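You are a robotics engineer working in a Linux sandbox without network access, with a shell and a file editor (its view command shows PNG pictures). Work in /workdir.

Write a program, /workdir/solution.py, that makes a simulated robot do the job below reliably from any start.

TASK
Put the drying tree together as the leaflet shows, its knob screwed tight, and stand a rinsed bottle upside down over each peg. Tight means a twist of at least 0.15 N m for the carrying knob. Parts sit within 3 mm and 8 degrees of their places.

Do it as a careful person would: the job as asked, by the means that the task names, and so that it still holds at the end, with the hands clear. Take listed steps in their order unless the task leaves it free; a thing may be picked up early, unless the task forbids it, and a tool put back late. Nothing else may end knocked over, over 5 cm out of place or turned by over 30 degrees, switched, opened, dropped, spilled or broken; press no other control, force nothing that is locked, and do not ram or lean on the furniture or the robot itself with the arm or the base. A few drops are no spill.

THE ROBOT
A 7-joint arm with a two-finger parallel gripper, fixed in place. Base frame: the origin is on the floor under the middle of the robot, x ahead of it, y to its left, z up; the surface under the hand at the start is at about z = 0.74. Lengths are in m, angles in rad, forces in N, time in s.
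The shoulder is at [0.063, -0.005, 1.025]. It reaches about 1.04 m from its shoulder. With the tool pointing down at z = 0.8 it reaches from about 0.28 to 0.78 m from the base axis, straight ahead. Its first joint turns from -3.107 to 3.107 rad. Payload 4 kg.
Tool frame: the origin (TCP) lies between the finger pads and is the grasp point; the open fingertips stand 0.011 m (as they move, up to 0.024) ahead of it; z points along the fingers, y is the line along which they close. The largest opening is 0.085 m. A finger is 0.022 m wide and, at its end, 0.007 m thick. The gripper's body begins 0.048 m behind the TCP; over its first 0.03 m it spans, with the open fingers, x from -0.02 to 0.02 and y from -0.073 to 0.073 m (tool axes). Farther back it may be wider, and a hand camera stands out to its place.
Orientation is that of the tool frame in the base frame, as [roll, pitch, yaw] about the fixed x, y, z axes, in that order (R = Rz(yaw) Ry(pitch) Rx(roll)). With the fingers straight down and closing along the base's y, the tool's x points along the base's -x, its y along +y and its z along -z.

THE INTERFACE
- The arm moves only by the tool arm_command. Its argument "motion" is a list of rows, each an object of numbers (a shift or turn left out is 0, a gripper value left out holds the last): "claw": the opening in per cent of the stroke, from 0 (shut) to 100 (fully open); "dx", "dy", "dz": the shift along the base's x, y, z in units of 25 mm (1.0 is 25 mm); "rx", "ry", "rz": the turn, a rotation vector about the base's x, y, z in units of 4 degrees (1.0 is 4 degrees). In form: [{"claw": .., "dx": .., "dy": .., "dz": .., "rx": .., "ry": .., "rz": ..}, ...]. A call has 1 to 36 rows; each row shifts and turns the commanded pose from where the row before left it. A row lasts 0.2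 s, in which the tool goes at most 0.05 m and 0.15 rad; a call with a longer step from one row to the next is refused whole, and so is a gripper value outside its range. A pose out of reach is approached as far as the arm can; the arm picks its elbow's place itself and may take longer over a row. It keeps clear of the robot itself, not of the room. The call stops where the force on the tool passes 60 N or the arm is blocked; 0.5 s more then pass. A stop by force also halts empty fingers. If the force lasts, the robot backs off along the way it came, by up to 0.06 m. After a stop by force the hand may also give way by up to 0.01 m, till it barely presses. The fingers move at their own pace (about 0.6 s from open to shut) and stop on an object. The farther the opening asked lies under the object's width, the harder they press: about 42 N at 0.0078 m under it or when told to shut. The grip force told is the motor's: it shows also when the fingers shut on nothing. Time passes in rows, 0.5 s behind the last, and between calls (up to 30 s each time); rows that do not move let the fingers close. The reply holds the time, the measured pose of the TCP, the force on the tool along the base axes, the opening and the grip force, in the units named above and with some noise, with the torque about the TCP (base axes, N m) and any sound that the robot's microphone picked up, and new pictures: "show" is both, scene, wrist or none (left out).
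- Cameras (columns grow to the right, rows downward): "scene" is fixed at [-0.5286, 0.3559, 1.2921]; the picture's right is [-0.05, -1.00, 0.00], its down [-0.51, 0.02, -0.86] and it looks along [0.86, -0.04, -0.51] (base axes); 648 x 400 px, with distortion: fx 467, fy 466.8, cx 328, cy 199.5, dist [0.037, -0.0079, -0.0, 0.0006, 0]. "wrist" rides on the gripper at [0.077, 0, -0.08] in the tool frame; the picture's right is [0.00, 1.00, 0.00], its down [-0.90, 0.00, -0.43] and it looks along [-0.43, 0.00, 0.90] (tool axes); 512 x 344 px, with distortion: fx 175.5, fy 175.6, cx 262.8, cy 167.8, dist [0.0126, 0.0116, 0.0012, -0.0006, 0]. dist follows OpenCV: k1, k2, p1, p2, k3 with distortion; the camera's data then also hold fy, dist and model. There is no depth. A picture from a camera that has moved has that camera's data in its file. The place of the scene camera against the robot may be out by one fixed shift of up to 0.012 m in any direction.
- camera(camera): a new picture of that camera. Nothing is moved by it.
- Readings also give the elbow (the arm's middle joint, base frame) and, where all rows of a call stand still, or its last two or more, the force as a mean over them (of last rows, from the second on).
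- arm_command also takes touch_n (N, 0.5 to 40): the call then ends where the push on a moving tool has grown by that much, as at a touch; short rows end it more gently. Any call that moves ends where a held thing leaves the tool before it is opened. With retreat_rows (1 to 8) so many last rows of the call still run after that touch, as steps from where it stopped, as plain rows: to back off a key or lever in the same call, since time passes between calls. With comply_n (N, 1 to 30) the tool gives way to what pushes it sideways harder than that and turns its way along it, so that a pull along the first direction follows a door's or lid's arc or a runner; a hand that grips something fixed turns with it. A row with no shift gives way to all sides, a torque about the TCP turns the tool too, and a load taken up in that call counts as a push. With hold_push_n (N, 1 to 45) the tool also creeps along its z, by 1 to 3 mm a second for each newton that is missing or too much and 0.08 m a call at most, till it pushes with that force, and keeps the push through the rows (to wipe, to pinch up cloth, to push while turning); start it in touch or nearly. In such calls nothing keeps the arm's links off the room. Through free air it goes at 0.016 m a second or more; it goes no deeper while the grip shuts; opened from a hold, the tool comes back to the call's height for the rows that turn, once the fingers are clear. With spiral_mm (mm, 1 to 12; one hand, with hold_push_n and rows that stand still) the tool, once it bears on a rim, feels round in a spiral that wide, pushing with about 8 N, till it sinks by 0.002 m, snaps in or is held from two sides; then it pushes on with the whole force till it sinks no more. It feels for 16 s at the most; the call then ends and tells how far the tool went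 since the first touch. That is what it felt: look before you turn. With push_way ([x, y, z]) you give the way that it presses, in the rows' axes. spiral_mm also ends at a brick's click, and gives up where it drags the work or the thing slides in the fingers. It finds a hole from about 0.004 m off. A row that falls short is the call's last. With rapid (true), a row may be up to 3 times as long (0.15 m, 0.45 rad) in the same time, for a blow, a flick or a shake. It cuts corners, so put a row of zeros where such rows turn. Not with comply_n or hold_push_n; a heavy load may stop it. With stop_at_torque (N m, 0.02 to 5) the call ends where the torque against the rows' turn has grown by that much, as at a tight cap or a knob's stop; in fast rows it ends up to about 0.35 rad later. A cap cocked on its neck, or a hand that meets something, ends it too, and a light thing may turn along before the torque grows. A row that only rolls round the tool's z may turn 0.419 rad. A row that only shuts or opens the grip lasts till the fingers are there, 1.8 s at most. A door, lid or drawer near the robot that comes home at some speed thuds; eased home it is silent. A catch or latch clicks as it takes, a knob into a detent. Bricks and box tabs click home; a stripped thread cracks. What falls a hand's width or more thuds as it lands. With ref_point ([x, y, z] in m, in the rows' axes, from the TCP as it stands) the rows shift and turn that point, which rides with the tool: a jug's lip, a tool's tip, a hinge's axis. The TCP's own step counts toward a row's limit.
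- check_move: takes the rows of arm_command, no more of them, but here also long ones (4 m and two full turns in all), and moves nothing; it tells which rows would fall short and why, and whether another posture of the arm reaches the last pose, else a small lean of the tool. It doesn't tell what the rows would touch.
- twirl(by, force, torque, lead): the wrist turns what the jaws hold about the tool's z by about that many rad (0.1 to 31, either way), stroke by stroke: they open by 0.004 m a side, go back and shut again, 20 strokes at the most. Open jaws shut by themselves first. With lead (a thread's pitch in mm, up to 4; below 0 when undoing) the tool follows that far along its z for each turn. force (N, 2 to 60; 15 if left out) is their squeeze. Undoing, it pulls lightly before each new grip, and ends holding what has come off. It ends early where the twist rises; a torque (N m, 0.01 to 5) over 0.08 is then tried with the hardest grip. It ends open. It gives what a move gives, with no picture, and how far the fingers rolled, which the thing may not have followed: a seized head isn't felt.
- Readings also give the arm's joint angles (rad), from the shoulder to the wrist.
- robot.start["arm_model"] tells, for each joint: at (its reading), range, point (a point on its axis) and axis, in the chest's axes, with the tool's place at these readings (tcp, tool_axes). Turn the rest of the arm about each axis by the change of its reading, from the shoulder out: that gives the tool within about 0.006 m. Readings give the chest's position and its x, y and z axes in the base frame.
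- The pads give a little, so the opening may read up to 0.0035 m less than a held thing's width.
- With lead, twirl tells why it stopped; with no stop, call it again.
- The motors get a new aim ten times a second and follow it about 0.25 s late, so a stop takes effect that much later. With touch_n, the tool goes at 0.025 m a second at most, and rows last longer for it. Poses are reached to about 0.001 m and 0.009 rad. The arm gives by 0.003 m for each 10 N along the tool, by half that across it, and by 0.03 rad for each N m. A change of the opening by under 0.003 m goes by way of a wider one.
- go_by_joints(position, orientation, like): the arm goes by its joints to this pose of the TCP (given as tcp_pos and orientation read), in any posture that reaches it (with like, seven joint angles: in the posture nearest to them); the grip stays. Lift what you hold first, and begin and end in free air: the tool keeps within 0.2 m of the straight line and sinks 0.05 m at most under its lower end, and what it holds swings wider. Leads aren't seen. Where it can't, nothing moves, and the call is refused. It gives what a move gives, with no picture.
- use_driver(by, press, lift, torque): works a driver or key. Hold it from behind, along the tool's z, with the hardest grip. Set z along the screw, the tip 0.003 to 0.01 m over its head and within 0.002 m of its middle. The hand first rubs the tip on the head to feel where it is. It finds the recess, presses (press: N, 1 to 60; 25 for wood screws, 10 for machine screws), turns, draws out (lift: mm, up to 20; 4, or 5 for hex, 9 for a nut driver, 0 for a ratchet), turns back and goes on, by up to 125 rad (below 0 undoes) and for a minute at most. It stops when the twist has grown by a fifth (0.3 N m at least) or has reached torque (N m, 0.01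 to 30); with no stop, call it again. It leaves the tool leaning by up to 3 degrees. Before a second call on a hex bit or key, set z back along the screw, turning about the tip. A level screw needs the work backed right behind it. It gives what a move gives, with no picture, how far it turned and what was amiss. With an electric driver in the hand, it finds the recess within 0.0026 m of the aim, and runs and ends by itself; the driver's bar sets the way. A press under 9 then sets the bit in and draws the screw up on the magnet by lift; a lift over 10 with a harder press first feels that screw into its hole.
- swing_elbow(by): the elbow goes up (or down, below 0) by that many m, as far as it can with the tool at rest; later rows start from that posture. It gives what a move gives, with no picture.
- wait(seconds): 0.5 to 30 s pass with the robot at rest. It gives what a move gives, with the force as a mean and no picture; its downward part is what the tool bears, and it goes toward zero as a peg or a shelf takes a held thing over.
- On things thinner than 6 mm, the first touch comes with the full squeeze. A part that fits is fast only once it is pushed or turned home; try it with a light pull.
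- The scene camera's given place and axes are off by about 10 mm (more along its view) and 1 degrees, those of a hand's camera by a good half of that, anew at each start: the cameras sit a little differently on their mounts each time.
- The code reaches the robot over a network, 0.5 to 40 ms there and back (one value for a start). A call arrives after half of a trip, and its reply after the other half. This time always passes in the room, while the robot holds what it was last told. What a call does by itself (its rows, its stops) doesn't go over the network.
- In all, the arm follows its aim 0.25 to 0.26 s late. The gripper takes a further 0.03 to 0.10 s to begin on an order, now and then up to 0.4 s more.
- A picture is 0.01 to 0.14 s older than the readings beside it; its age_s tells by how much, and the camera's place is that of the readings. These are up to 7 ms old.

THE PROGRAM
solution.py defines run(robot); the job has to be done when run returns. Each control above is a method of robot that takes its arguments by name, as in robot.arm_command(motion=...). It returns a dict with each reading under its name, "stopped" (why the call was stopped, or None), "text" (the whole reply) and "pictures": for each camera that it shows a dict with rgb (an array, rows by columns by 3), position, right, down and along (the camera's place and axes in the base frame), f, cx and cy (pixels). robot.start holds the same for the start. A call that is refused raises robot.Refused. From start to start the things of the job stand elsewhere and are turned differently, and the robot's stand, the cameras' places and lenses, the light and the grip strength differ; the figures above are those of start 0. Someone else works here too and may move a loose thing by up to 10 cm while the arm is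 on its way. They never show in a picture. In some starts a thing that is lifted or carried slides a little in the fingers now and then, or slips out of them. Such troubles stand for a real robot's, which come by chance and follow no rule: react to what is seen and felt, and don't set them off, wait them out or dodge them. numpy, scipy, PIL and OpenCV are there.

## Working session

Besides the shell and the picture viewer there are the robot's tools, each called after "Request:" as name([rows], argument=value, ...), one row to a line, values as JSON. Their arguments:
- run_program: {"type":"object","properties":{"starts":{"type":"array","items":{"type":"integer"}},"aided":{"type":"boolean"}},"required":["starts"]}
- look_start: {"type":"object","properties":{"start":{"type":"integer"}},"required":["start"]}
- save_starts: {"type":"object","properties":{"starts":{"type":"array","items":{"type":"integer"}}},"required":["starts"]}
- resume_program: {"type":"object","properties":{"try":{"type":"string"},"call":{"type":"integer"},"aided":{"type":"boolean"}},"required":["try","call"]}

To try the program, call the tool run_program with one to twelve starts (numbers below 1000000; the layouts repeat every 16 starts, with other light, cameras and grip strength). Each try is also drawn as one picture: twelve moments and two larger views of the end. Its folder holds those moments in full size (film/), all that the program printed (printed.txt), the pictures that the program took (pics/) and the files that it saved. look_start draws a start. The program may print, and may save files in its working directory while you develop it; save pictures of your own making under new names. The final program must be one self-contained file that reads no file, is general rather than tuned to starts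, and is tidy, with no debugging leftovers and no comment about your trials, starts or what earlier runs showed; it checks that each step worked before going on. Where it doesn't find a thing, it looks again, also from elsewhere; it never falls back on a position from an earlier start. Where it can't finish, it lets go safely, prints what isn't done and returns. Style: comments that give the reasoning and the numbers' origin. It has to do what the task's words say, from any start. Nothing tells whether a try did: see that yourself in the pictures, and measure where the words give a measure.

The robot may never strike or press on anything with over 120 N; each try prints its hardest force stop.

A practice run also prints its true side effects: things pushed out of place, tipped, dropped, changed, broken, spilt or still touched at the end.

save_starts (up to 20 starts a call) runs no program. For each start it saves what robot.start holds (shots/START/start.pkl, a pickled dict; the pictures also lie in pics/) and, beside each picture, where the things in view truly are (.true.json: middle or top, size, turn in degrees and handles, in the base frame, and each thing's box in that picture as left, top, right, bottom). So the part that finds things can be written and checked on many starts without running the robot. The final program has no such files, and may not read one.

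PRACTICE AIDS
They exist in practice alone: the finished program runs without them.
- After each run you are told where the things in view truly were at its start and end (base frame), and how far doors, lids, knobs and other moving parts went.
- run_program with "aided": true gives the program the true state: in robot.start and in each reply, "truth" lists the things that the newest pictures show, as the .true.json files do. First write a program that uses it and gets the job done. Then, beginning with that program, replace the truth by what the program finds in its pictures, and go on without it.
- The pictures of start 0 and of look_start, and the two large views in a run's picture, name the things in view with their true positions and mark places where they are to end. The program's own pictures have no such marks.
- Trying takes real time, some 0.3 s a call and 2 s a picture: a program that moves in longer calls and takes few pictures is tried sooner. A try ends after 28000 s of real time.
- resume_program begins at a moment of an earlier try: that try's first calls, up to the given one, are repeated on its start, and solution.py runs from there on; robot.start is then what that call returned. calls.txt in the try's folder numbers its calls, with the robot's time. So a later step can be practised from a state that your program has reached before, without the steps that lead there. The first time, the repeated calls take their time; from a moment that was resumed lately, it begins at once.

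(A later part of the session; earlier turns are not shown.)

```bash
cd /workdir && cat src/40_room.py src/50_arm.py src/60_plan.py
```

```text
# --------------------------------------------------------------------------
# The room
# --------------------------------------------------------------------------

CELL = 0.005
GRID = np.arange(-1.2, 1.2, CELL)  # x and y of a map of all that is within reach


def wood_map(views, height):
    """For each cell of the map at this height, in what share of the pictures
    it shows bare wood, and whether any shows it. Near pictures count far more
    than distant ones."""
    votes, total = 0.0, 0.0
    for view in views:
        wood, seen = view.cut("wood", GRID, GRID, height)
        x, y, z = view.origin
        weight = seen / ((GRID[None] - x) ** 2 + (GRID[:, None] - y) ** 2 + (z - TABLE) ** 2) ** 2
        votes, total = votes + weight * wood, total + weight
    return votes / (total + 1e-9), total > 0


class Room:
    """Walls and standing leaflets, from where the bench top shows. Beyond its
    back edge and its ends there is a wall, or nothing has been seen."""

    def __init__(self, views):
        patches, count = label(wood_map(views, 0)[0] > 0.3)
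        sizes = np.bincount(patches.ravel())[1:]
        if count == 0 or sizes.max() * CELL ** 2 < 0.05:
            raise Trouble("no bench in view")
        rows, cols = np.nonzero(patches == 1 + sizes.argmax())
        top = np.c_[GRID[cols], GRID[rows], 0 * rows]
        # The bench is narrowest from front to back.
        angles = bearing(top.mean(0)) + np.arange(-90, 90, 0.5) * DEG
        self.back = heading(min(angles, key=lambda a: np.ptp(top @ heading(a))))
        self.right = np.cross(self.back, UP)
        along, depth = top @ self.right, top @ self.back
        self.front, self.ends = depth.min(), (along.min(), along.max())
        # Planes as (normal, offset), with the free side at normal . p < offset.
        self.planes = [(-UP, -TABLE), (self.back, np.percentile(depth, 99.8)),
                       (self.right, self.ends[1]), (-self.right, 0.1 - self.ends[0])]
        # How far back each 20 mm strip of the top is free. Dips narrower than
        # the dish come from things that stand near the edge.
        strips = ((along - self.ends[0]) / 0.02).astype(int)
        free = np.full(strips.max() + 1, self.front)
        np.maximum.at(free, strips, depth)
        free = grey_closing(free, 13, mode="reflect")
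        free = np.minimum(free, np.minimum(np.r_[free[1:], 9], np.r_[9, free[:-1]]))
        # Cylinders (end, end, radius). The robot's own mast and the head on
        # it come first, as measured in the scene camera's pictures, and wider
        # at the elbow's height: the robot keeps that 0.12 m from the mast's
        # axis and 0.175 m from the head's.
        self.rods = [((-0.07, 0.162, TABLE), (-0.07, 0.162, 1.3), 0.035),
                     ((-0.07, 0.162, 1.33), (-0.07, 0.162, 1.5), 0.062),
                     ((-0.05, 0.03, 1.56), (-0.05, 0.27, 1.56), 0.115)]
        # A leaflet is a tent 0.265 m high whose front leans back by 27 degrees.
        for strip in np.nonzero(free < self.planes[1][1] - 0.08)[0]:
            foot = ((self.ends[0] + 0.02 * strip + 0.01) * self.right +
                    (free[strip] + 0.012) * self.back + TABLE * UP)
            ridge = foot + 0.125 * self.back + 0.27 * UP
            self.rods += [(foot, ridge, 0.011), (ridge, foot + 0.2 * self.back, 0.011)]

    def spot(self, along, depth, height):
        """The point so far to the right, behind the front edge and above the top."""
        return along * self.right + (self.front + depth) * self.back + (TABLE + height) * UP

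    def on_bench(self, point, margin=0.0):
        return (point @ self.back > self.front + margin and
                all(point @ normal < offset - margin for normal, offset in self.planes[1:]))

    def round_patches(self, views):
        """Places on the bench that could be the dish's, the likeliest first:
        no wood shows inside its 115 mm rim, and wood does outside it."""
        wood, seen = wood_map(views, 0.014)
        steps = CELL * np.arange(-30, 31)
        radius = np.hypot(*np.meshgrid(steps, steps))

        def ring_mean(image, inner, outer):
            ring = np.float32((radius >= inner) & (radius <= outer))
            return cv2.filter2D(np.float32(image), -1, ring / ring.sum())

        # What is not in view counts neither for nor against.
        balance = np.where(seen, 2 * wood - 1, 0)
        score = (ring_mean(balance, 0.122, 0.15) - ring_mean(balance, 0.07, 0.108)) / 2
        rows, cols = np.nonzero((score > 0.3) & (score == cv2.dilate(score, np.ones((21, 21)))))
        places = np.c_[GRID[cols], GRID[rows], TABLE + 0 * rows][np.argsort(-score[rows, cols])]
        return [place for place in places if self.on_bench(place, 0.05)]

    def bare_spots(self, views):
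        """Places on the bench where a bottle could lie any way round, with
        60 mm of bare wood on all sides."""
        bare = np.uint8(wood_map(views, 0)[0] > 0.6)
        free = cv2.distanceTransform(bare, cv2.DIST_L2, 5) * CELL
        spots = []
        for row, col in sorted(np.argwhere(free > 0.06), key=lambda cell: -free[tuple(cell)]):
            spot = np.array([GRID[col], GRID[row], TABLE])
            if self.on_bench(spot, 0.08) and all(norm(spot - other) > 0.08 for other in spots):
                spots.append(spot)
        return spots

# --------------------------------------------------------------------------
# The arm
# --------------------------------------------------------------------------

class Chain:
    """The arm's kinematics, for many postures at once."""

    def __init__(self, start):
        model = start["arm_model"]
        chest = pose(start["chest position"])
        chest[:3, :3] = np.transpose(start["chest axes"])
        tool = pose(model["tcp"])
        tool[:3, :3] = np.transpose(model["tool_axes"])
        self.tool, self.points = chest @ tool, apply(chest, np.array(model["point"]))
        self.axes = np.array(model["axis"]) @ chest[:3, :3].T
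        self.at, (self.low, self.high) = np.array(model["at"]), np.transpose(model["range"])
        self.shoulder, elbow, wrist = self.points[[1, 3, 5]]
        self.upper, self.fore = norm(elbow - self.shoulder), norm(wrist - elbow)
        self.hand = norm(self.tool[:3, 3] - wrist)

    def forward(self, q):
        """Tool poses, and a point on each joint's axis with that axis."""
        T, points, axes = np.tile(np.eye(4), (len(q), 1, 1)), [], []
        for point, axis, angles in zip(self.points, self.axes, (q - self.at).T):
            points.append(T[:, :3, :3] @ point + T[:, :3, 3])
            axes.append(T[:, :3, :3] @ axis)
            turn = np.tile(np.eye(4), (len(q), 1, 1))
            turn[:, :3, :3] = Rotation.from_rotvec(angles[:, None] * axis).as_matrix()
            turn[:, :3, 3] = point - turn[:, :3, :3] @ point
            T = T @ turn
        return T @ self.tool, np.stack(points, 1), np.stack(axes, 1)

    def solve(self, T, swing=0.0):
        """Postures for tool poses, elbow up, with joint 3 at swing; NaN where
        there is none. Solved for straight links, then corrected for the few
        millimetres by which the real ones are set off."""
        x, y, z = (T[:, :3, 3] - self.hand * T[:, :3, 2] - self.shoulder).T
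        bend = (x * x + y * y + z * z - self.upper ** 2 - self.fore ** 2)
        q4 = np.arccos(np.clip(bend / (2 * self.upper * self.fore), -0.95, 0.98))
        out, up = self.fore * np.sin(q4), self.upper + self.fore * np.cos(q4)
        ahead, aside = out * np.cos(swing), -out * np.sin(swing)
        q2 = np.arccos(np.clip(z / np.hypot(ahead, up), -1, 1)) - np.arctan2(ahead, up)
        q1 = np.arctan2(y, x) - np.arctan2(aside, ahead * np.cos(q2) + up * np.sin(q2))
        forearm = (Rotation.from_euler("ZY", np.c_[q1, q2]) *
                   Rotation.from_euler("ZY", np.c_[q4 * 0 - swing, q4]))
        W = forearm.inv().as_matrix() @ T[:, :3, :3] * (-1, -1, 1)
        q = np.c_[q1, q2, q4 * 0 + swing, q4, -np.arctan2(W[:, 1, 2], W[:, 0, 2]),
                  np.arccos(np.clip(W[:, 2, 2], -1, 1)), -np.arctan2(W[:, 2, 1], -W[:, 2, 0])]
        for _ in range(3):
            tool, points, axes = self.forward(q)
            turn = Rotation.from_matrix(T[:, :3, :3] @ tool[:, :3, :3].transpose(0, 2, 1))
            miss = np.c_[T[:, :3, 3] - tool[:, :3, 3], turn.as_rotvec()]
            J = np.concatenate([np.cross(axes, tool[:, None, :3, 3] - points), axes], 2)
            J[:, 2] = 0
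            q = q + np.linalg.solve(J @ J.transpose(0, 2, 1) + 1e-4 * np.eye(7),
                                    J @ miss[..., None])[..., 0]
        q[norm(miss) > 0.003] = np.nan
        return q

    def strain(self, q):
        """A cost for postures near a joint's end, or with the elbow or wrist
        nearly straight. Infinite where too little is left for straight moves,
        in which the arm picks its own way."""
        spare = np.c_[np.minimum(q - self.low, self.high - q), q[:, 3] - 0.3, q[:, 5] - 0.2]
        cost = np.sum(np.clip(1 - spare / 0.45, 0, 1) ** 2, 1) + 0.5 * q[:, 2] ** 2
        return np.where(spare.min(1) > 0.1, cost, np.inf)


class Arm:
    """The robot's calls, in metres, with the last readings."""

    def __init__(self, robot):
        self.robot = robot
        self.note(robot.start)

    def note(self, reply):
        self.reply, self.T = reply, tool_pose(reply)
        self.q, self.width = np.array(reply["joint angles"]), reply["gripper_width"]
        return reply

    def call(self, name, **arguments):
        try:
            return self.note(getattr(self.robot, name)(**arguments))
        except self.robot.Refused as refusal:
            raise Refusal(f"{name} was refused: {refusal}") from None

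    def rows(self, T, step):
        """Equal rows from the measured pose to T."""
        move = difference(self.T, T)
        count = int(min(36, max(norm(move[:3]) / step, norm(move[3:]) / 0.1) + 1))
        units = move / count / np.repeat([0.025, 4 * DEG], 3)
        return [dict(zip(("dx", "dy", "dz", "rx", "ry", "rz"), map(float, units)))] * count

    def line(self, T, step=0.02, **options):
        """Go straight to T. Tells whether the move ran to its end."""
        return not self.call("arm_command", motion=self.rows(T, step), **options)["stopped"]

    def can_reach(self, T):
        return not self.robot.check_move(motion=self.rows(T, 0.04)).get("would fall short")

    def by_joints(self, T, q):
        angles = Rotation.from_matrix(T[:3, :3]).as_euler("xyz")
        reply = self.call("go_by_joints", position=T[:3, 3].tolist(),
                          orientation=angles.tolist(), like=q.tolist())
        if reply["stopped"]:
            raise Trouble(f"stopped on the way: {reply['stopped']}")

    def claw(self, width):
        self.call("arm_command", motion=[{"claw": float(100 * np.clip(width / STROKE, 0, 1))}])

    def picture(self):
        """A picture after a row at rest, since it is older than its readings."""
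        return self.call("arm_command", motion=[{"dx": 0.0}], show="wrist")

# --------------------------------------------------------------------------
# Planning: which grip, from which side, and by which way
# --------------------------------------------------------------------------

FINGER_GAP = 0.006  # on each side of a part; bottles lie 20 mm apart
HOVER = 0.08  # over a grip on the bench, so the fingers clear any loose part
HEADROOM = 0.035  # over a post or peg, for a part that has slid in the fingers
SWINGS = (0.0, 0.6, -0.6)  # of joint 3: the elbow on top, or to one side
# Joint changes that take the hand out of a tight place: up (shoulder back),
# in (elbow folded) or sideways.
RISE, FOLD, SWEEP = np.array([[0, -1, 0, 0, 0, 1, 0], [0, -1, 0, 1, 0, 0, 0], [1, 0, 0, 0, 0, 0, 0]])
ESCAPES = np.array([0.1 * RISE, 0.2 * RISE, 0.35 * RISE, 0.15 * RISE + 0.25 * FOLD,
                    0.15 * RISE + 0.25 * SWEEP, 0.15 * RISE - 0.25 * SWEEP])
LEVER = np.array([0.7, 0.7, 0.4, 0.5, 0.3, 0.3, 0.12])  # m at the hand per rad of each joint


# The tool's pose in a part's axes (or many such poses), the part's width
# there, and the room that is left for each finger when it is open.
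Grip = namedtuple("Grip", "pose width gap")


def opening(grip):
    return grip.width + 2 * grip.gap


def grip_pose(point, width, side, slant, twist, depth):
    """Slanted from a part's axis toward a side, and twisted about the fingers.
    Coming along the axis, their tips go 12 mm past the point; coming across
    it, a corner of each (they are 22 mm wide) goes depth past the axis."""
    across = 45 * DEG < slant < 135 * DEG
    past = (depth - 0.011 * abs(np.cos(slant))) / np.sin(slant) if across else 0.012
    return hand_pose(point, side, slant) @ pose(UP * (past - fingertip(width)), UP * twist)


def grips(thing):
    """The grips by which a part can be put into the tree, and their costs."""
    shape = thing.shape
    if thing.lies():
        # The fingers come from above, slanted toward the end that goes down,
        # so that the hand need not lie level to stand the part up.
        down = bearing(-thing.T[2, :3])
        ways = [(down + roll * DEG, slant * DEG, abs(roll) / 40 + (slant - 55) / 60)
                for roll in (0, -15, 15) for slant in (55, 62, 70, 80, 90)]
    else:
        # A knob that is held askew has to be taken anew before it is turned.
        ways = [(side * DEG, slant * DEG, slant / 40 + 0.5 * (slant > 0 and shape is KNOB))
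                for side in range(0, 360, 15) for slant in (0, 10, 20, 30)]
    poses, costs = [], []
    for point, (side, slant, cost), twist in itertools.product(shape.grips, ways, (0, np.pi)):
        # 8 mm under a bottle's axis, the tips are still over a tray's 14 mm rim.
        T = grip_pose(point, shape.width, side, slant, twist, 0.008)
        if np.dot(T[:2, 0], point[:2]) <= 0:  # a star's hub is on the camera's side
            poses.append(T)
            # From behind a bottle the camera sees little of how it sits.
            costs.append(cost + 1.5 * (thing.lies() and T[2, 0] > 0))
    return Grip(np.array(poses), shape.width, FINGER_GAP), np.array(costs)


def makeshift_grips(thing):
    """Kinds of grips, with their costs, that only get a fallen part out of a
    tight place. It may have rolled against something, so that no finger fits
    beside it: then a bottle is taken by its neck, and the others end to end."""
    shape, ends = thing.shape, UP * length(thing.shape)
    if shape is BOTTLE:
        kinds = [(np.outer((0.5, 0.7, 0.9), ends), shape.width, 0.004, 0),
                 ([UP * 0.006], NECK, 0.0035, 0)]
    elif shape.paint == "green":
        kinds = [(shape.grips, shape.width, 0.004, 0)]
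    else:
        kinds = [(np.outer((0.2, 0.5, 0.8), ends), shape.width, 0.005, 0),
                 ([ends / 2], ends[2], 0.007, 90)]
    for points, width, gap, twist in kinds:
        ways = itertools.product(points, range(0, 360, 15), [90] if twist else range(0, 181, 15),
                                 (twist, twist + 180))
        poses = np.array([grip_pose(point, width, *np.multiply(angles, DEG), 0.005)
                          for point, *angles in ways])
        slants = np.arccos(np.clip(-(thing.T @ poses)[:, 2, 2], -1, 1)) / DEG
        if slants.min() < 50:
            yield Grip(poses[slants < 50], width, gap), slants[slants < 50] / 40


class World:
    """What is known to stand where, and what the arm can do among it."""

    def __init__(self, chain):
        self.chain, self.room, self.things = chain, None, []
        self.held, self.hold = None, None  # a thing, and its pose in tool axes
        self.doubt = 0.0  # shuffles the costs, so that a plan that failed is not repeated
        self.dice = np.random.default_rng(0)

    def all(self, shape, mounted=None):
        return [thing for thing in self.things
                if thing.shape is shape and mounted in (None, thing.place is not None)]

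    def gaps(self, q, width, loaded=False):
        """The least distance of the arm from the room and the things, per
        posture. The fingertips' place is known best: theirs counts threefold."""
        tool, joints, _ = self.chain.forward(q)
        balls = hand_balls(round(width, 3))
        weights = np.where(balls[:, 2] > -0.035, 1.0 if loaded else 3.0, 1.0)
        if loaded and self.held:
            load = part_balls(self.held.shape)
            balls = np.r_[balls, np.c_[apply(self.hold, load[:, :3]), load[:, 3]]]
        centres = balls[:, :3] @ tool[:, :3, :3].transpose(0, 2, 1) + tool[:, None, :3, 3]
        links = [joints[:, k] + s * (joints[:, k + 2] - joints[:, k])
                 for k in (1, 3) for s in np.arange(0.1, 1.01, 0.15)]
        centres = np.concatenate([centres, np.stack(links, 1)], 1)
        radii = np.r_[balls[:, 3], [0.052] * len(links)]  # the links are 0.09 m thick
        weights = np.r_[weights, np.ones(len(radii) - len(weights))]

        rods = self.room.rods + [(*apply(thing.T, np.array([solid.a, solid.b])), solid.r)
                                 for thing in self.things if thing is not self.held
                                 for solid in thing.shape.solids]
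        a, b, r = (np.array(column, np.float32) for column in zip(*rods))
        half, middle = norm(b - a) / 2, (a + b) / 2
        axis, points = (b - a) / (2 * half[:, None]), centres.reshape(-1, 3).astype(np.float32)
        along = points @ axis.T - np.sum(middle * axis, 1)
        squared = np.sum(points ** 2, 1)[:, None] - 2 * points @ middle.T + np.sum(middle ** 2, 1)
        across = np.sqrt(np.maximum(squared - along ** 2, 0))
        away = np.sqrt((np.maximum(across - r, 0) ** 2 +
                        np.maximum(abs(along) - half, 0) ** 2).min(1))
        for normal, offset in self.room.planes:
            away = np.minimum(away, offset - points @ normal)
        return ((away.reshape(len(q), -1) - radii) * weights).min(1)

    def columns(self, poses, rise, swing):
        """For tool poses: postures up the vertical line over each, and a cost."""
        steps = np.linspace(0, rise, 2 + int(rise / 0.03))
        q = np.stack([self.chain.solve(shifted(poses, UP * z), swing) for z in steps], 1)
        cost = self.chain.strain(q.reshape(-1, 7)).reshape(q.shape[:2]).max(1)
        smooth = abs(np.diff(q, axis=1)).max((1, 2)) < 0.5
        return q, np.where(smooth, cost, np.inf) + self.doubt * self.dice.random(len(q))

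    def crowding(self, q, width, least=0.007):
        """A cost for coming within 25 mm of anything on the way up through
        these postures; infinite within least. A load counts at the top."""
        gap = self.gaps(q, width).min()
        if self.held:
            gap = min(gap, self.gaps(q[-1:], width, True)[0])
        return np.inf if gap < least else 2 * max(0.0, 1 - gap / 0.025)

    def choose(self, poses, rise, width, q_now, costs=0.0):
        """The best of these tool poses to come down on from rise above it:
        its number, and the posture at the top."""
        for swing in SWINGS if len(poses) else ():
            q, cost = self.columns(poses, rise, swing)
            cost += costs + 0.1 * np.nan_to_num(abs(q[:, -1] - q_now).max(1))
            best = (np.inf,)
            for i in np.argsort(cost):
                if cost[i] >= best[0]:
                    break
                best = min(best, (cost[i] + self.crowding(q[i], width), i))
            if len(best) > 1:
                return best[1], q[best[1], -1]
        raise Refusal("no free pose within reach")

    def plan(self, thing, grip, costs, hover, seats, rise):
        """The best of these grips with which a thing can also be brought to
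        one of the seats, and the posture over it."""
        width = opening(grip)
        # A makeshift grip may all but brush what lies beside the part.
        least = 0.007 if grip.gap == FINGER_GAP else 0.002
        puts = seats[None] @ grip.pose[:, None]
        for swing in SWINGS:
            q_take, take = self.columns(thing.T @ grip.pose, hover, swing)
            for i in np.nonzero(take < np.inf)[0]:
                take[i] += costs[i] + self.crowding(q_take[i], width, least)
            # Pairs of a grip and a seat; fingers that point upward are of no
            # use. Many pairs are all but alike, so a sample of them will do.
            pairs = np.argwhere((take[:, None] < np.inf) & (puts[..., 2, 2] < 0.1))
            which, seat = self.dice.permutation(pairs)[:3000].T
            with suppress(Refusal):
                pair, _ = self.choose(puts[which, seat], rise, width, q_take[which, -1], take[which])
                return grip._replace(pose=grip.pose[which[pair]]), q_take[which[pair], -1]
        raise Refusal(f"no way to grip the {thing.shape.name}")

    def escapes(self, q):
        """Postures near q that may lead out of a tight place; straight up, too."""
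        T = self.chain.forward(q[None])[0][0]
        raised = self.chain.solve(np.array([shifted(T, UP * z) for z in (0.06, 0.13)]), q[2])
        return [near for near in (*raised, *(q + ESCAPES)) if abs(near - q).max() < 0.8]

    def route(self, start, goal, width):
        """Postures to pass through, straight in the joints from each to the
        next. Where the escapes give no way, random detours are added."""
        least = min(0.01, self.gaps(np.array([start, goal]), width, True).min() - 0.002)
        near = np.array(self.escapes(start) + self.escapes(goal))
        detours = (start + goal) / 2 + 0.3 * RISE + self.dice.normal(0, 0.4, (30, 7))
        for vias in (near, np.r_[near, detours]):
            vias = np.clip(vias, self.chain.low + 0.1, self.chain.high - 0.1)
            postures = np.r_[[start, goal], vias[self.gaps(vias, width, True) > least]]
            way = self.shortest(postures, width, least)
            if way:
                return postures[way]
        raise Refusal("no free way for the arm")

    def shortest(self, postures, width, least):
        """The shortest way from posture 0 to posture 1 that keeps 40 mm clear,
        as far as any does. A leg is checked, in steps of 20 mm at the hand,
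        only once it lies on the best way so far."""
        cost = 0.15 + abs(postures[:, None] - postures).max(2)
        cost += self.doubt * self.dice.random(cost.shape)
        checked = set()
        while True:
            total, before = dijkstra(cost, indices=0, return_predecessors=True)
            if total[1] == np.inf:
                return None
            way = [1]
            while way[0] != 0:
                way.insert(0, before[way[0]])
            legs = set(itertools.pairwise(way)) - checked
            if not legs:
                return way
            checked |= legs
            for i, k in legs:
                a, b = postures[i], postures[k]
                gaps = self.gaps(np.linspace(a, b, 2 + int(norm((b - a) * LEVER) / 0.02)), width, True)
                crowding = np.sum(np.maximum(1 - gaps / 0.04, 0) ** 2)
                cost[i, k] += crowding if gaps.min() > least else np.inf
```

```bash
cd /workdir && cat src/70_scout.py
```

```text
# --------------------------------------------------------------------------
# Getting about and looking round
# --------------------------------------------------------------------------

# How well a pose is known before a fit: shift x, y, z, then turn about them.
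STANDING = (FREE, FREE, 1e-4, 1e-4, 1e-4, FREE)  # flat on the bench
LYING = (FREE, FREE, 0.001, 1e-4, 1e-4, FREE)  # level, on the bench or in a tray
RESTING = (FREE, FREE, 0.005, 0.1, 0.1, FREE)  # perhaps on a rim or another part
SEEN = (0.01, 0.01, 0.001, 0.008, 0.008, 0.2)  # found before; may have been nudged
SEATED = (0.0007, 0.0007, 0.0005, 0.008, 0.008, 0.04)  # within a bore's play
PEGGED = (0.002, 0.002, 0.0005, 0.008, 0.008, 0.04)  # within a bottle's play on its peg
VIEWING = 0.28  # tool height for looking round: the fingers clear the finished tree
CLEAR = 0.35  # a tool height above all that stands on the bench
TOUCH = 3  # N; the least that stands clear of the force reading's noise


class Scout:
    """Moves the hand through free air, and keeps the world up to date."""

    def __init__(self, robot):
        self.arm = Arm(robot)
        self.eye = Eye(robot.start["pictures"]["wrist"]["rgb"])
        self.world = World(Chain(robot.start))
        self.things = self.world.things
        self.dish = None
        self.tree_moved = False
        self.unsure_near = None  # where things may no longer be as they were seen
        self.overviews = []  # the latest pictures of wide stretches of the bench

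    def travel(self, goal, T):
        """Go to the tool pose T, in the posture goal, by a free route."""
        arm = self.arm
        if norm(difference(arm.T, T)[:3]) < 0.02 and abs(goal - arm.q).max() < 0.3:
            arm.line(T)
            return
        way = self.world.route(arm.q, goal, arm.width)
        # In legs short enough for the arm to go straight from joints to joints.
        stops = [q for a, b in itertools.pairwise(way) if abs(b - a).max() > 1e-6
                 for q in np.linspace(a, b, 2 + int(abs(b - a)[:6].max() / 0.9))[1:]]
        for q in stops:
            self.leg(q, T if q is stops[-1] else None)

    def leg(self, q, T=None, splits=2):
        """Go straight in the joints to q. The robot may find no way for a long
        leg and yet one for each half of it."""
        try:
            self.arm.by_joints(self.world.chain.forward(q[None])[0][0] if T is None else T, q)
        except Refusal:
            if splits == 0:
                raise
            self.leg((self.arm.q + q) / 2, None, splits - 1)
            self.leg(q, T, splits - 1)

    def rise(self, height):
        """Straight up to this height over the bench, if the tool is lower."""
        arm = self.arm
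        if arm.T[2, 3] < TABLE + height:
            arm.line(shifted(arm.T, UP * (TABLE + height - arm.T[2, 3])), step=0.014)

    def look(self):
        view, held = View(self.arm.picture(), self.eye), self.world.held
        if held:
            held.T = view.tool @ self.world.hold
            view.behind_load = view.cover(self.dish, [held]) < 1
        return view

    def look_from(self, point, side, tilt=0.0):
        """A picture from about this place, or none if the hand cannot go there."""
        options = [(hand_pose(point + UP * up + self.world.room.back * back, side + turn, tilt),
                    10 * (up + abs(back)) + abs(turn))
                   for up in (0, 0.04) for back in (0, -0.05) for turn in (0, -0.4, 0.4)]
        poses, costs = map(np.array, zip(*options))
        try:
            i, q = self.world.choose(poses, 0, self.arm.width, self.arm.q, costs)
            self.travel(q, poses[i])
        except Refusal:
            return []
        return [self.look()]

    def sides(self, point, turns):
        """Stations over a point, the camera turned by these angles from the
        bench's back, in the order that suits the wrist."""
        sense = np.sign(self.arm.q[6]) * DEG
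        return [(point, bearing(self.world.room.back) + sense * turn) for turn in turns]

    def match(self, thing, views):
        """View.match, over several pictures."""
        counts, shares = np.transpose([view.match(thing, self.things) for view in views])
        return counts.sum(), counts @ shares / max(counts.sum(), 1)

    def refit(self, thing, views, spread):
        """Fit a thing to edges up to 10 px off, and to near ones only, since a
        sleeve's dark bore can draw its outline off. The closer fit stays."""
        was, fits = thing.T, []
        for reaches in ((10, 6, 3, 2), (4, 3, 2)):
            thing.T = was
            self.eye.fit([(thing, views, spread)], self.things, reaches, creases=False)
            fits.append((sum(view.closeness(thing, self.things) for view in views), thing.T))
        thing.T = max(fits, key=lambda fit: fit[0])[1]

    def agrees(self, thing, view, share=0.7):
        count, found = view.match(thing, self.things)
        return count >= 20 and found >= share

    def look_round(self):
        """Pictures to all sides from where the hand starts, which is known to
        be free."""
        arm, chain = self.arm, self.world.chain
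        views = [self.look()]
        self.rise(CLEAR)
        out = arm.T[:3, 3] - chain.shoulder
        point = chain.shoulder + min(0.44, norm(out[:2])) * heading(bearing(out))
        point[2] = TABLE + CLEAR
        for turn in np.sign(arm.q[6]) * np.array([90, 0, -90]) * DEG:
            T = hand_pose(point, bearing(out) + turn, 20 * DEG * (turn == 0))
            for swing in SWINGS:
                try:
                    arm.by_joints(T, chain.solve(T[None], swing)[0])
                except Refusal:
                    continue
                views.append(self.look())
                break
        self.world.room = Room(views)
        return views

    def viewing(self):
        """The tool's height for looking round; a load hangs up to 0.1 m lower."""
        return VIEWING + 0.1 * bool(self.world.held)

    def stations(self, near):
        """Places to look from, all over the bench, the nearest to a point first."""
        room = self.world.room
        alongs = np.arange(room.ends[1] - 0.18, room.ends[0] + 0.1, -0.22)
        ahead = bearing(room.back)
        places = [(room.spot(along, depth, self.viewing()), ahead + turn * DEG, tilt * DEG)
                  for along in alongs
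                  for depth, turn, tilt in ((0.18, 0, 15), (0.14, 80, 0), (0.22, -80, 0))]
        return sorted(places, key=lambda place: norm(place[0][:2] - near[:2]))

    def find_dish(self, views):
        """Find the dish and measure it from several sides. The first time,
        that also tells how the camera sits on the hand."""
        room, known = self.world.room, self.eye.calibrated
        near = (self.dish if known else self.arm).T[:3, 3]
        for station in self.stations(near)[:8]:
            # Others move a thing by 0.1 m at most.
            places = [at for at in room.round_patches(views) if not known or norm(at - near) < 0.15]
            if places:
                if self.dish is None:
                    self.dish = Thing(DISH, pose(places[0]))
                    self.things.append(self.dish)
                self.move_tree(shifted(self.dish.T, places[0] - self.dish.T[:3, 3]))
                views = self.circle_dish()
                if len(views) >= 3 and self.measure_dish(views):
                    self.tree_moved = False
                    return views
            views = views[-1:] + self.look_from(*station)
        raise Trouble("the drip dish was not found")

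    def circle_dish(self):
        """The post's width shows its turn. Steps of 67.5 degrees spread the
        views evenly over its faces, so that blur does not bias it."""
        room, place = self.world.room, self.dish.T[:3, 3]
        low = len(self.tree()) == 1 and not self.world.held  # 27 mm over the bare post
        stations = self.sides(place + UP * (0.2 if low else self.viewing()), (101, 34, -34, -101))
        if not self.eye.calibrated:  # the camera's own turn shows only from off the post's axis
            stations += [(place + UP * VIEWING + 0.04 * room.back + along * room.right,
                          bearing(room.back), 15 * DEG) for along in (0.2, -0.17)]
        return [view for station in stations for view in self.look_from(*station)]

    def refind_dish(self):
        """Rise clear of the tree, wherever it is now, and look for it."""
        self.rise(self.viewing())
        stations = self.sides(self.dish.T[:3, 3] + UP * self.viewing(), (90, -90))
        self.find_dish([view for station in stations for view in self.look_from(*station)])

    def tree(self):
        return [self.dish] + [thing for thing in self.things if thing.place]

    def move_tree(self, T):
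        """The dish has the pose T; what is on it has gone along."""
        move = T @ inverse(self.dish.T)
        for thing in self.tree():
            thing.T = move @ thing.T

    def fit_tree(self, views, spread, reaches, **options):
        was = self.dish.T
        self.eye.fit([(self.dish, views, spread)], self.things, reaches, **options)
        found, self.dish.T = self.dish.T, was
        self.move_tree(found)

    def measure_dish(self, views):
        first = not self.eye.calibrated
        self.fit_tree(views, STANDING, (14, 10, 6, 4, 3), mount=first, creases=False)
        counts, shares = np.transpose([view.match(self.dish, self.things) for view in views])
        found = np.sum(counts >= 20) >= 3 and shares[counts >= 20].min() >= 0.6
        if first:
            self.eye.calibrated, self.eye.mount = found, self.eye.mount if found else np.eye(4)
            for view in views:
                view.place()
        if found:
            self.eye.fit_turn(self.tree(), views[:4], self.things)
            self.fit_tree(views, (*STANDING[:5], 0.05), (4, 3, 2, 2), mount=first)
            self.fit_stars(views)
        return found

    def fit_stars(self, views):
        stars = [thing for thing in self.tree() if thing.shape.paint == "green"]
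        for star in stars:
            self.eye.fit([(star, views, SEATED)], self.things, (7, 4, 2, 2), creases=False)
        return stars

    def see_tree(self, *views):
        """Refit the dish and the stars on it, and see that they have not moved.
        If they had, hardly any of their outline would lie on an edge."""
        before = {thing: thing.T for thing in self.tree()}
        self.fit_tree(views, (0.002, 0.002, 1e-4, 1e-4, 1e-4, 0.005), (6, 4, 2, 2))
        marks = [self.dish] + self.fit_stars(views)
        counts, shares = np.transpose([self.match(thing, views) for thing in marks])
        shift = norm(self.dish.T[:3, 3] - before[self.dish][:3, 3])
        share = counts @ shares / max(counts.sum(), 1)
        # At a slant, 1 mm of error in height makes 3 mm in distance. Such a
        # picture only serves as a check.
        slanted = views[0].tool[2, 2] > -np.cos(40 * DEG)
        if counts.sum() < 40 or share < 0.6 or slanted:
            for thing, T in before.items():
                thing.T = T
        if counts.sum() >= 40 and (share < 0.35 or shift > 0.005):
            self.tree_moved = True
            raise Trouble("the dish is no longer where it was")

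    def missing(self):
        return [shape for shape, count in KIT if len(self.world.all(shape)) < count]

    def detect(self, views):
        """Add the missing parts that two or more of these pictures agree on.
        A print on a leaflet is flat and small, and the other kit's parts have
        other outlines, so these fail."""
        for shape in self.missing():
            guesses = [(score, T, view) for view in views for score, T in view.guesses(shape)]
            for _, T, view in sorted(guesses, key=lambda guess: -guess[0])[:50]:
                thing = Thing(shape, T)
                if shape in self.missing() and self.could_be(thing):
                    if self.confirm(thing, view, views) and self.could_be(thing):
                        self.things.append(thing)

    def could_be(self, thing):
        """On the bench, and not where one of its kind is known to be?"""
        return self.world.room.on_bench(thing.middle(), -0.01) and all(
            norm(other.middle() - thing.middle()) > 0.028 for other in self.world.all(thing.shape))

    def confirm(self, thing, view, views):
        """Fit a guess from one picture to the others."""
        fits = []
        # A footprint hardly tells end from end.
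        for thing.T in [thing.T, thing.reversed()] if thing.lies() else [thing.T]:
            self.eye.fit([(thing, [view], RESTING)], self.things, (8, 5, 3), creases=False)
            if not self.agrees(thing, view, 0.5):
                continue
            seen_in = sorted(views, key=lambda v: -v.match(thing, self.things)[0])[:4]
            self.refit(thing, seen_in, RESTING)
            good = [v for v in seen_in if self.agrees(thing, v)]
            # A strip of white paper or floor can have four fifths of a lying
            # sleeve's outline, in the odd picture.
            strip = thing.shape is SLEEVE and thing.lies()
            if len(good) >= 2 and not (strip and self.match(thing, seen_in)[1] < 0.8):
                fits.append((sum(v.closeness(thing, self.things) for v in good), thing.T, good))
        if fits:
            _, thing.T, good = max(fits, key=lambda fit: fit[0])
            self.settle(thing, good)
        return bool(fits)

    def settle(self, thing, views):
        """Height and lean are measured poorly. So a part that seems to rest
        nearly flat is taken to do just that, unless it fits worse by a tenth."""
        was, share, axis = thing.T, self.match(thing, views)[1], thing.T[:3, 2]
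        for tilt, height, _ in thing.shape.rests:
            if abs(lean(was) - tilt) < 8 * DEG:
                flat = np.cos(tilt) * UP + np.sin(tilt) * heading(bearing(axis))
                thing.T = nudged(was, np.r_[UP * (TABLE + height - was[2, 3]), np.cross(axis, flat)])
                spread = LYING if tilt == 90 * DEG else STANDING
                self.refit(thing, views, spread)
                if self.match(thing, views)[1] < share - 0.1:
                    thing.T = was

    def review(self, views):
        """Strike off the loose parts that these pictures should show and do
        not. If they have only been nudged, they are found again at once."""
        for thing in [thing for thing in self.things if thing not in self.tree()]:
            counts, shares = np.transpose([view.match(thing, self.things) for view in views])
            if np.sum(counts >= 30) >= 2 and shares[counts >= 30].max() < 0.65:
                self.things.remove(thing)

    def search(self, near, views=(), most=9):
        """Look near a point, and farther for as long as a part is missing."""
        views, self.unsure_near = list(views), None
        for station in self.stations(near)[:most]:
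            fresh = self.look_from(*station) if len(views) < 3 or self.missing() else []
            views += fresh
            if fresh and len(views) >= 3:
                self.review(views[-3:])
                self.detect(views[-8:])
        self.overviews = (self.overviews + views)[-16:]

    def survey(self):
        """Find the bench, the dish and all the parts."""
        self.arm.claw(STROKE)
        wide = self.look_round()
        views = self.find_dish(wide)
        for view in wide:
            view.place()
        room = self.world.room = Room(wide + views)
        middle = self.dish.T[:3, 3] @ room.right
        for along in (middle - 0.36, room.ends[1] - 0.16):
            views += self.look_from(room.spot(along, 0.19, VIEWING), bearing(room.back), 15 * DEG)
        self.world.room = Room(wide + views)
        self.detect(views[-8:])
        self.search(self.dish.T[:3, 3], views)

    def track(self, thing, views, spread=SEEN, least=0.6):
        """Refit a thing in new pictures. Tells whether it is still about there."""
        was = thing.T
        self.refit(thing, views, spread)
        count, share = self.match(thing, views)
        if count < 12 or share < least:
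            thing.T = was
        return thing.T is not was

    def lose(self, thing, why):
        """Strike a part off; it will be looked for anew."""
        self.things.remove(thing)
        self.unsure_near = thing.middle()
        raise Trouble(f"the {thing.shape.name} {why}")
```

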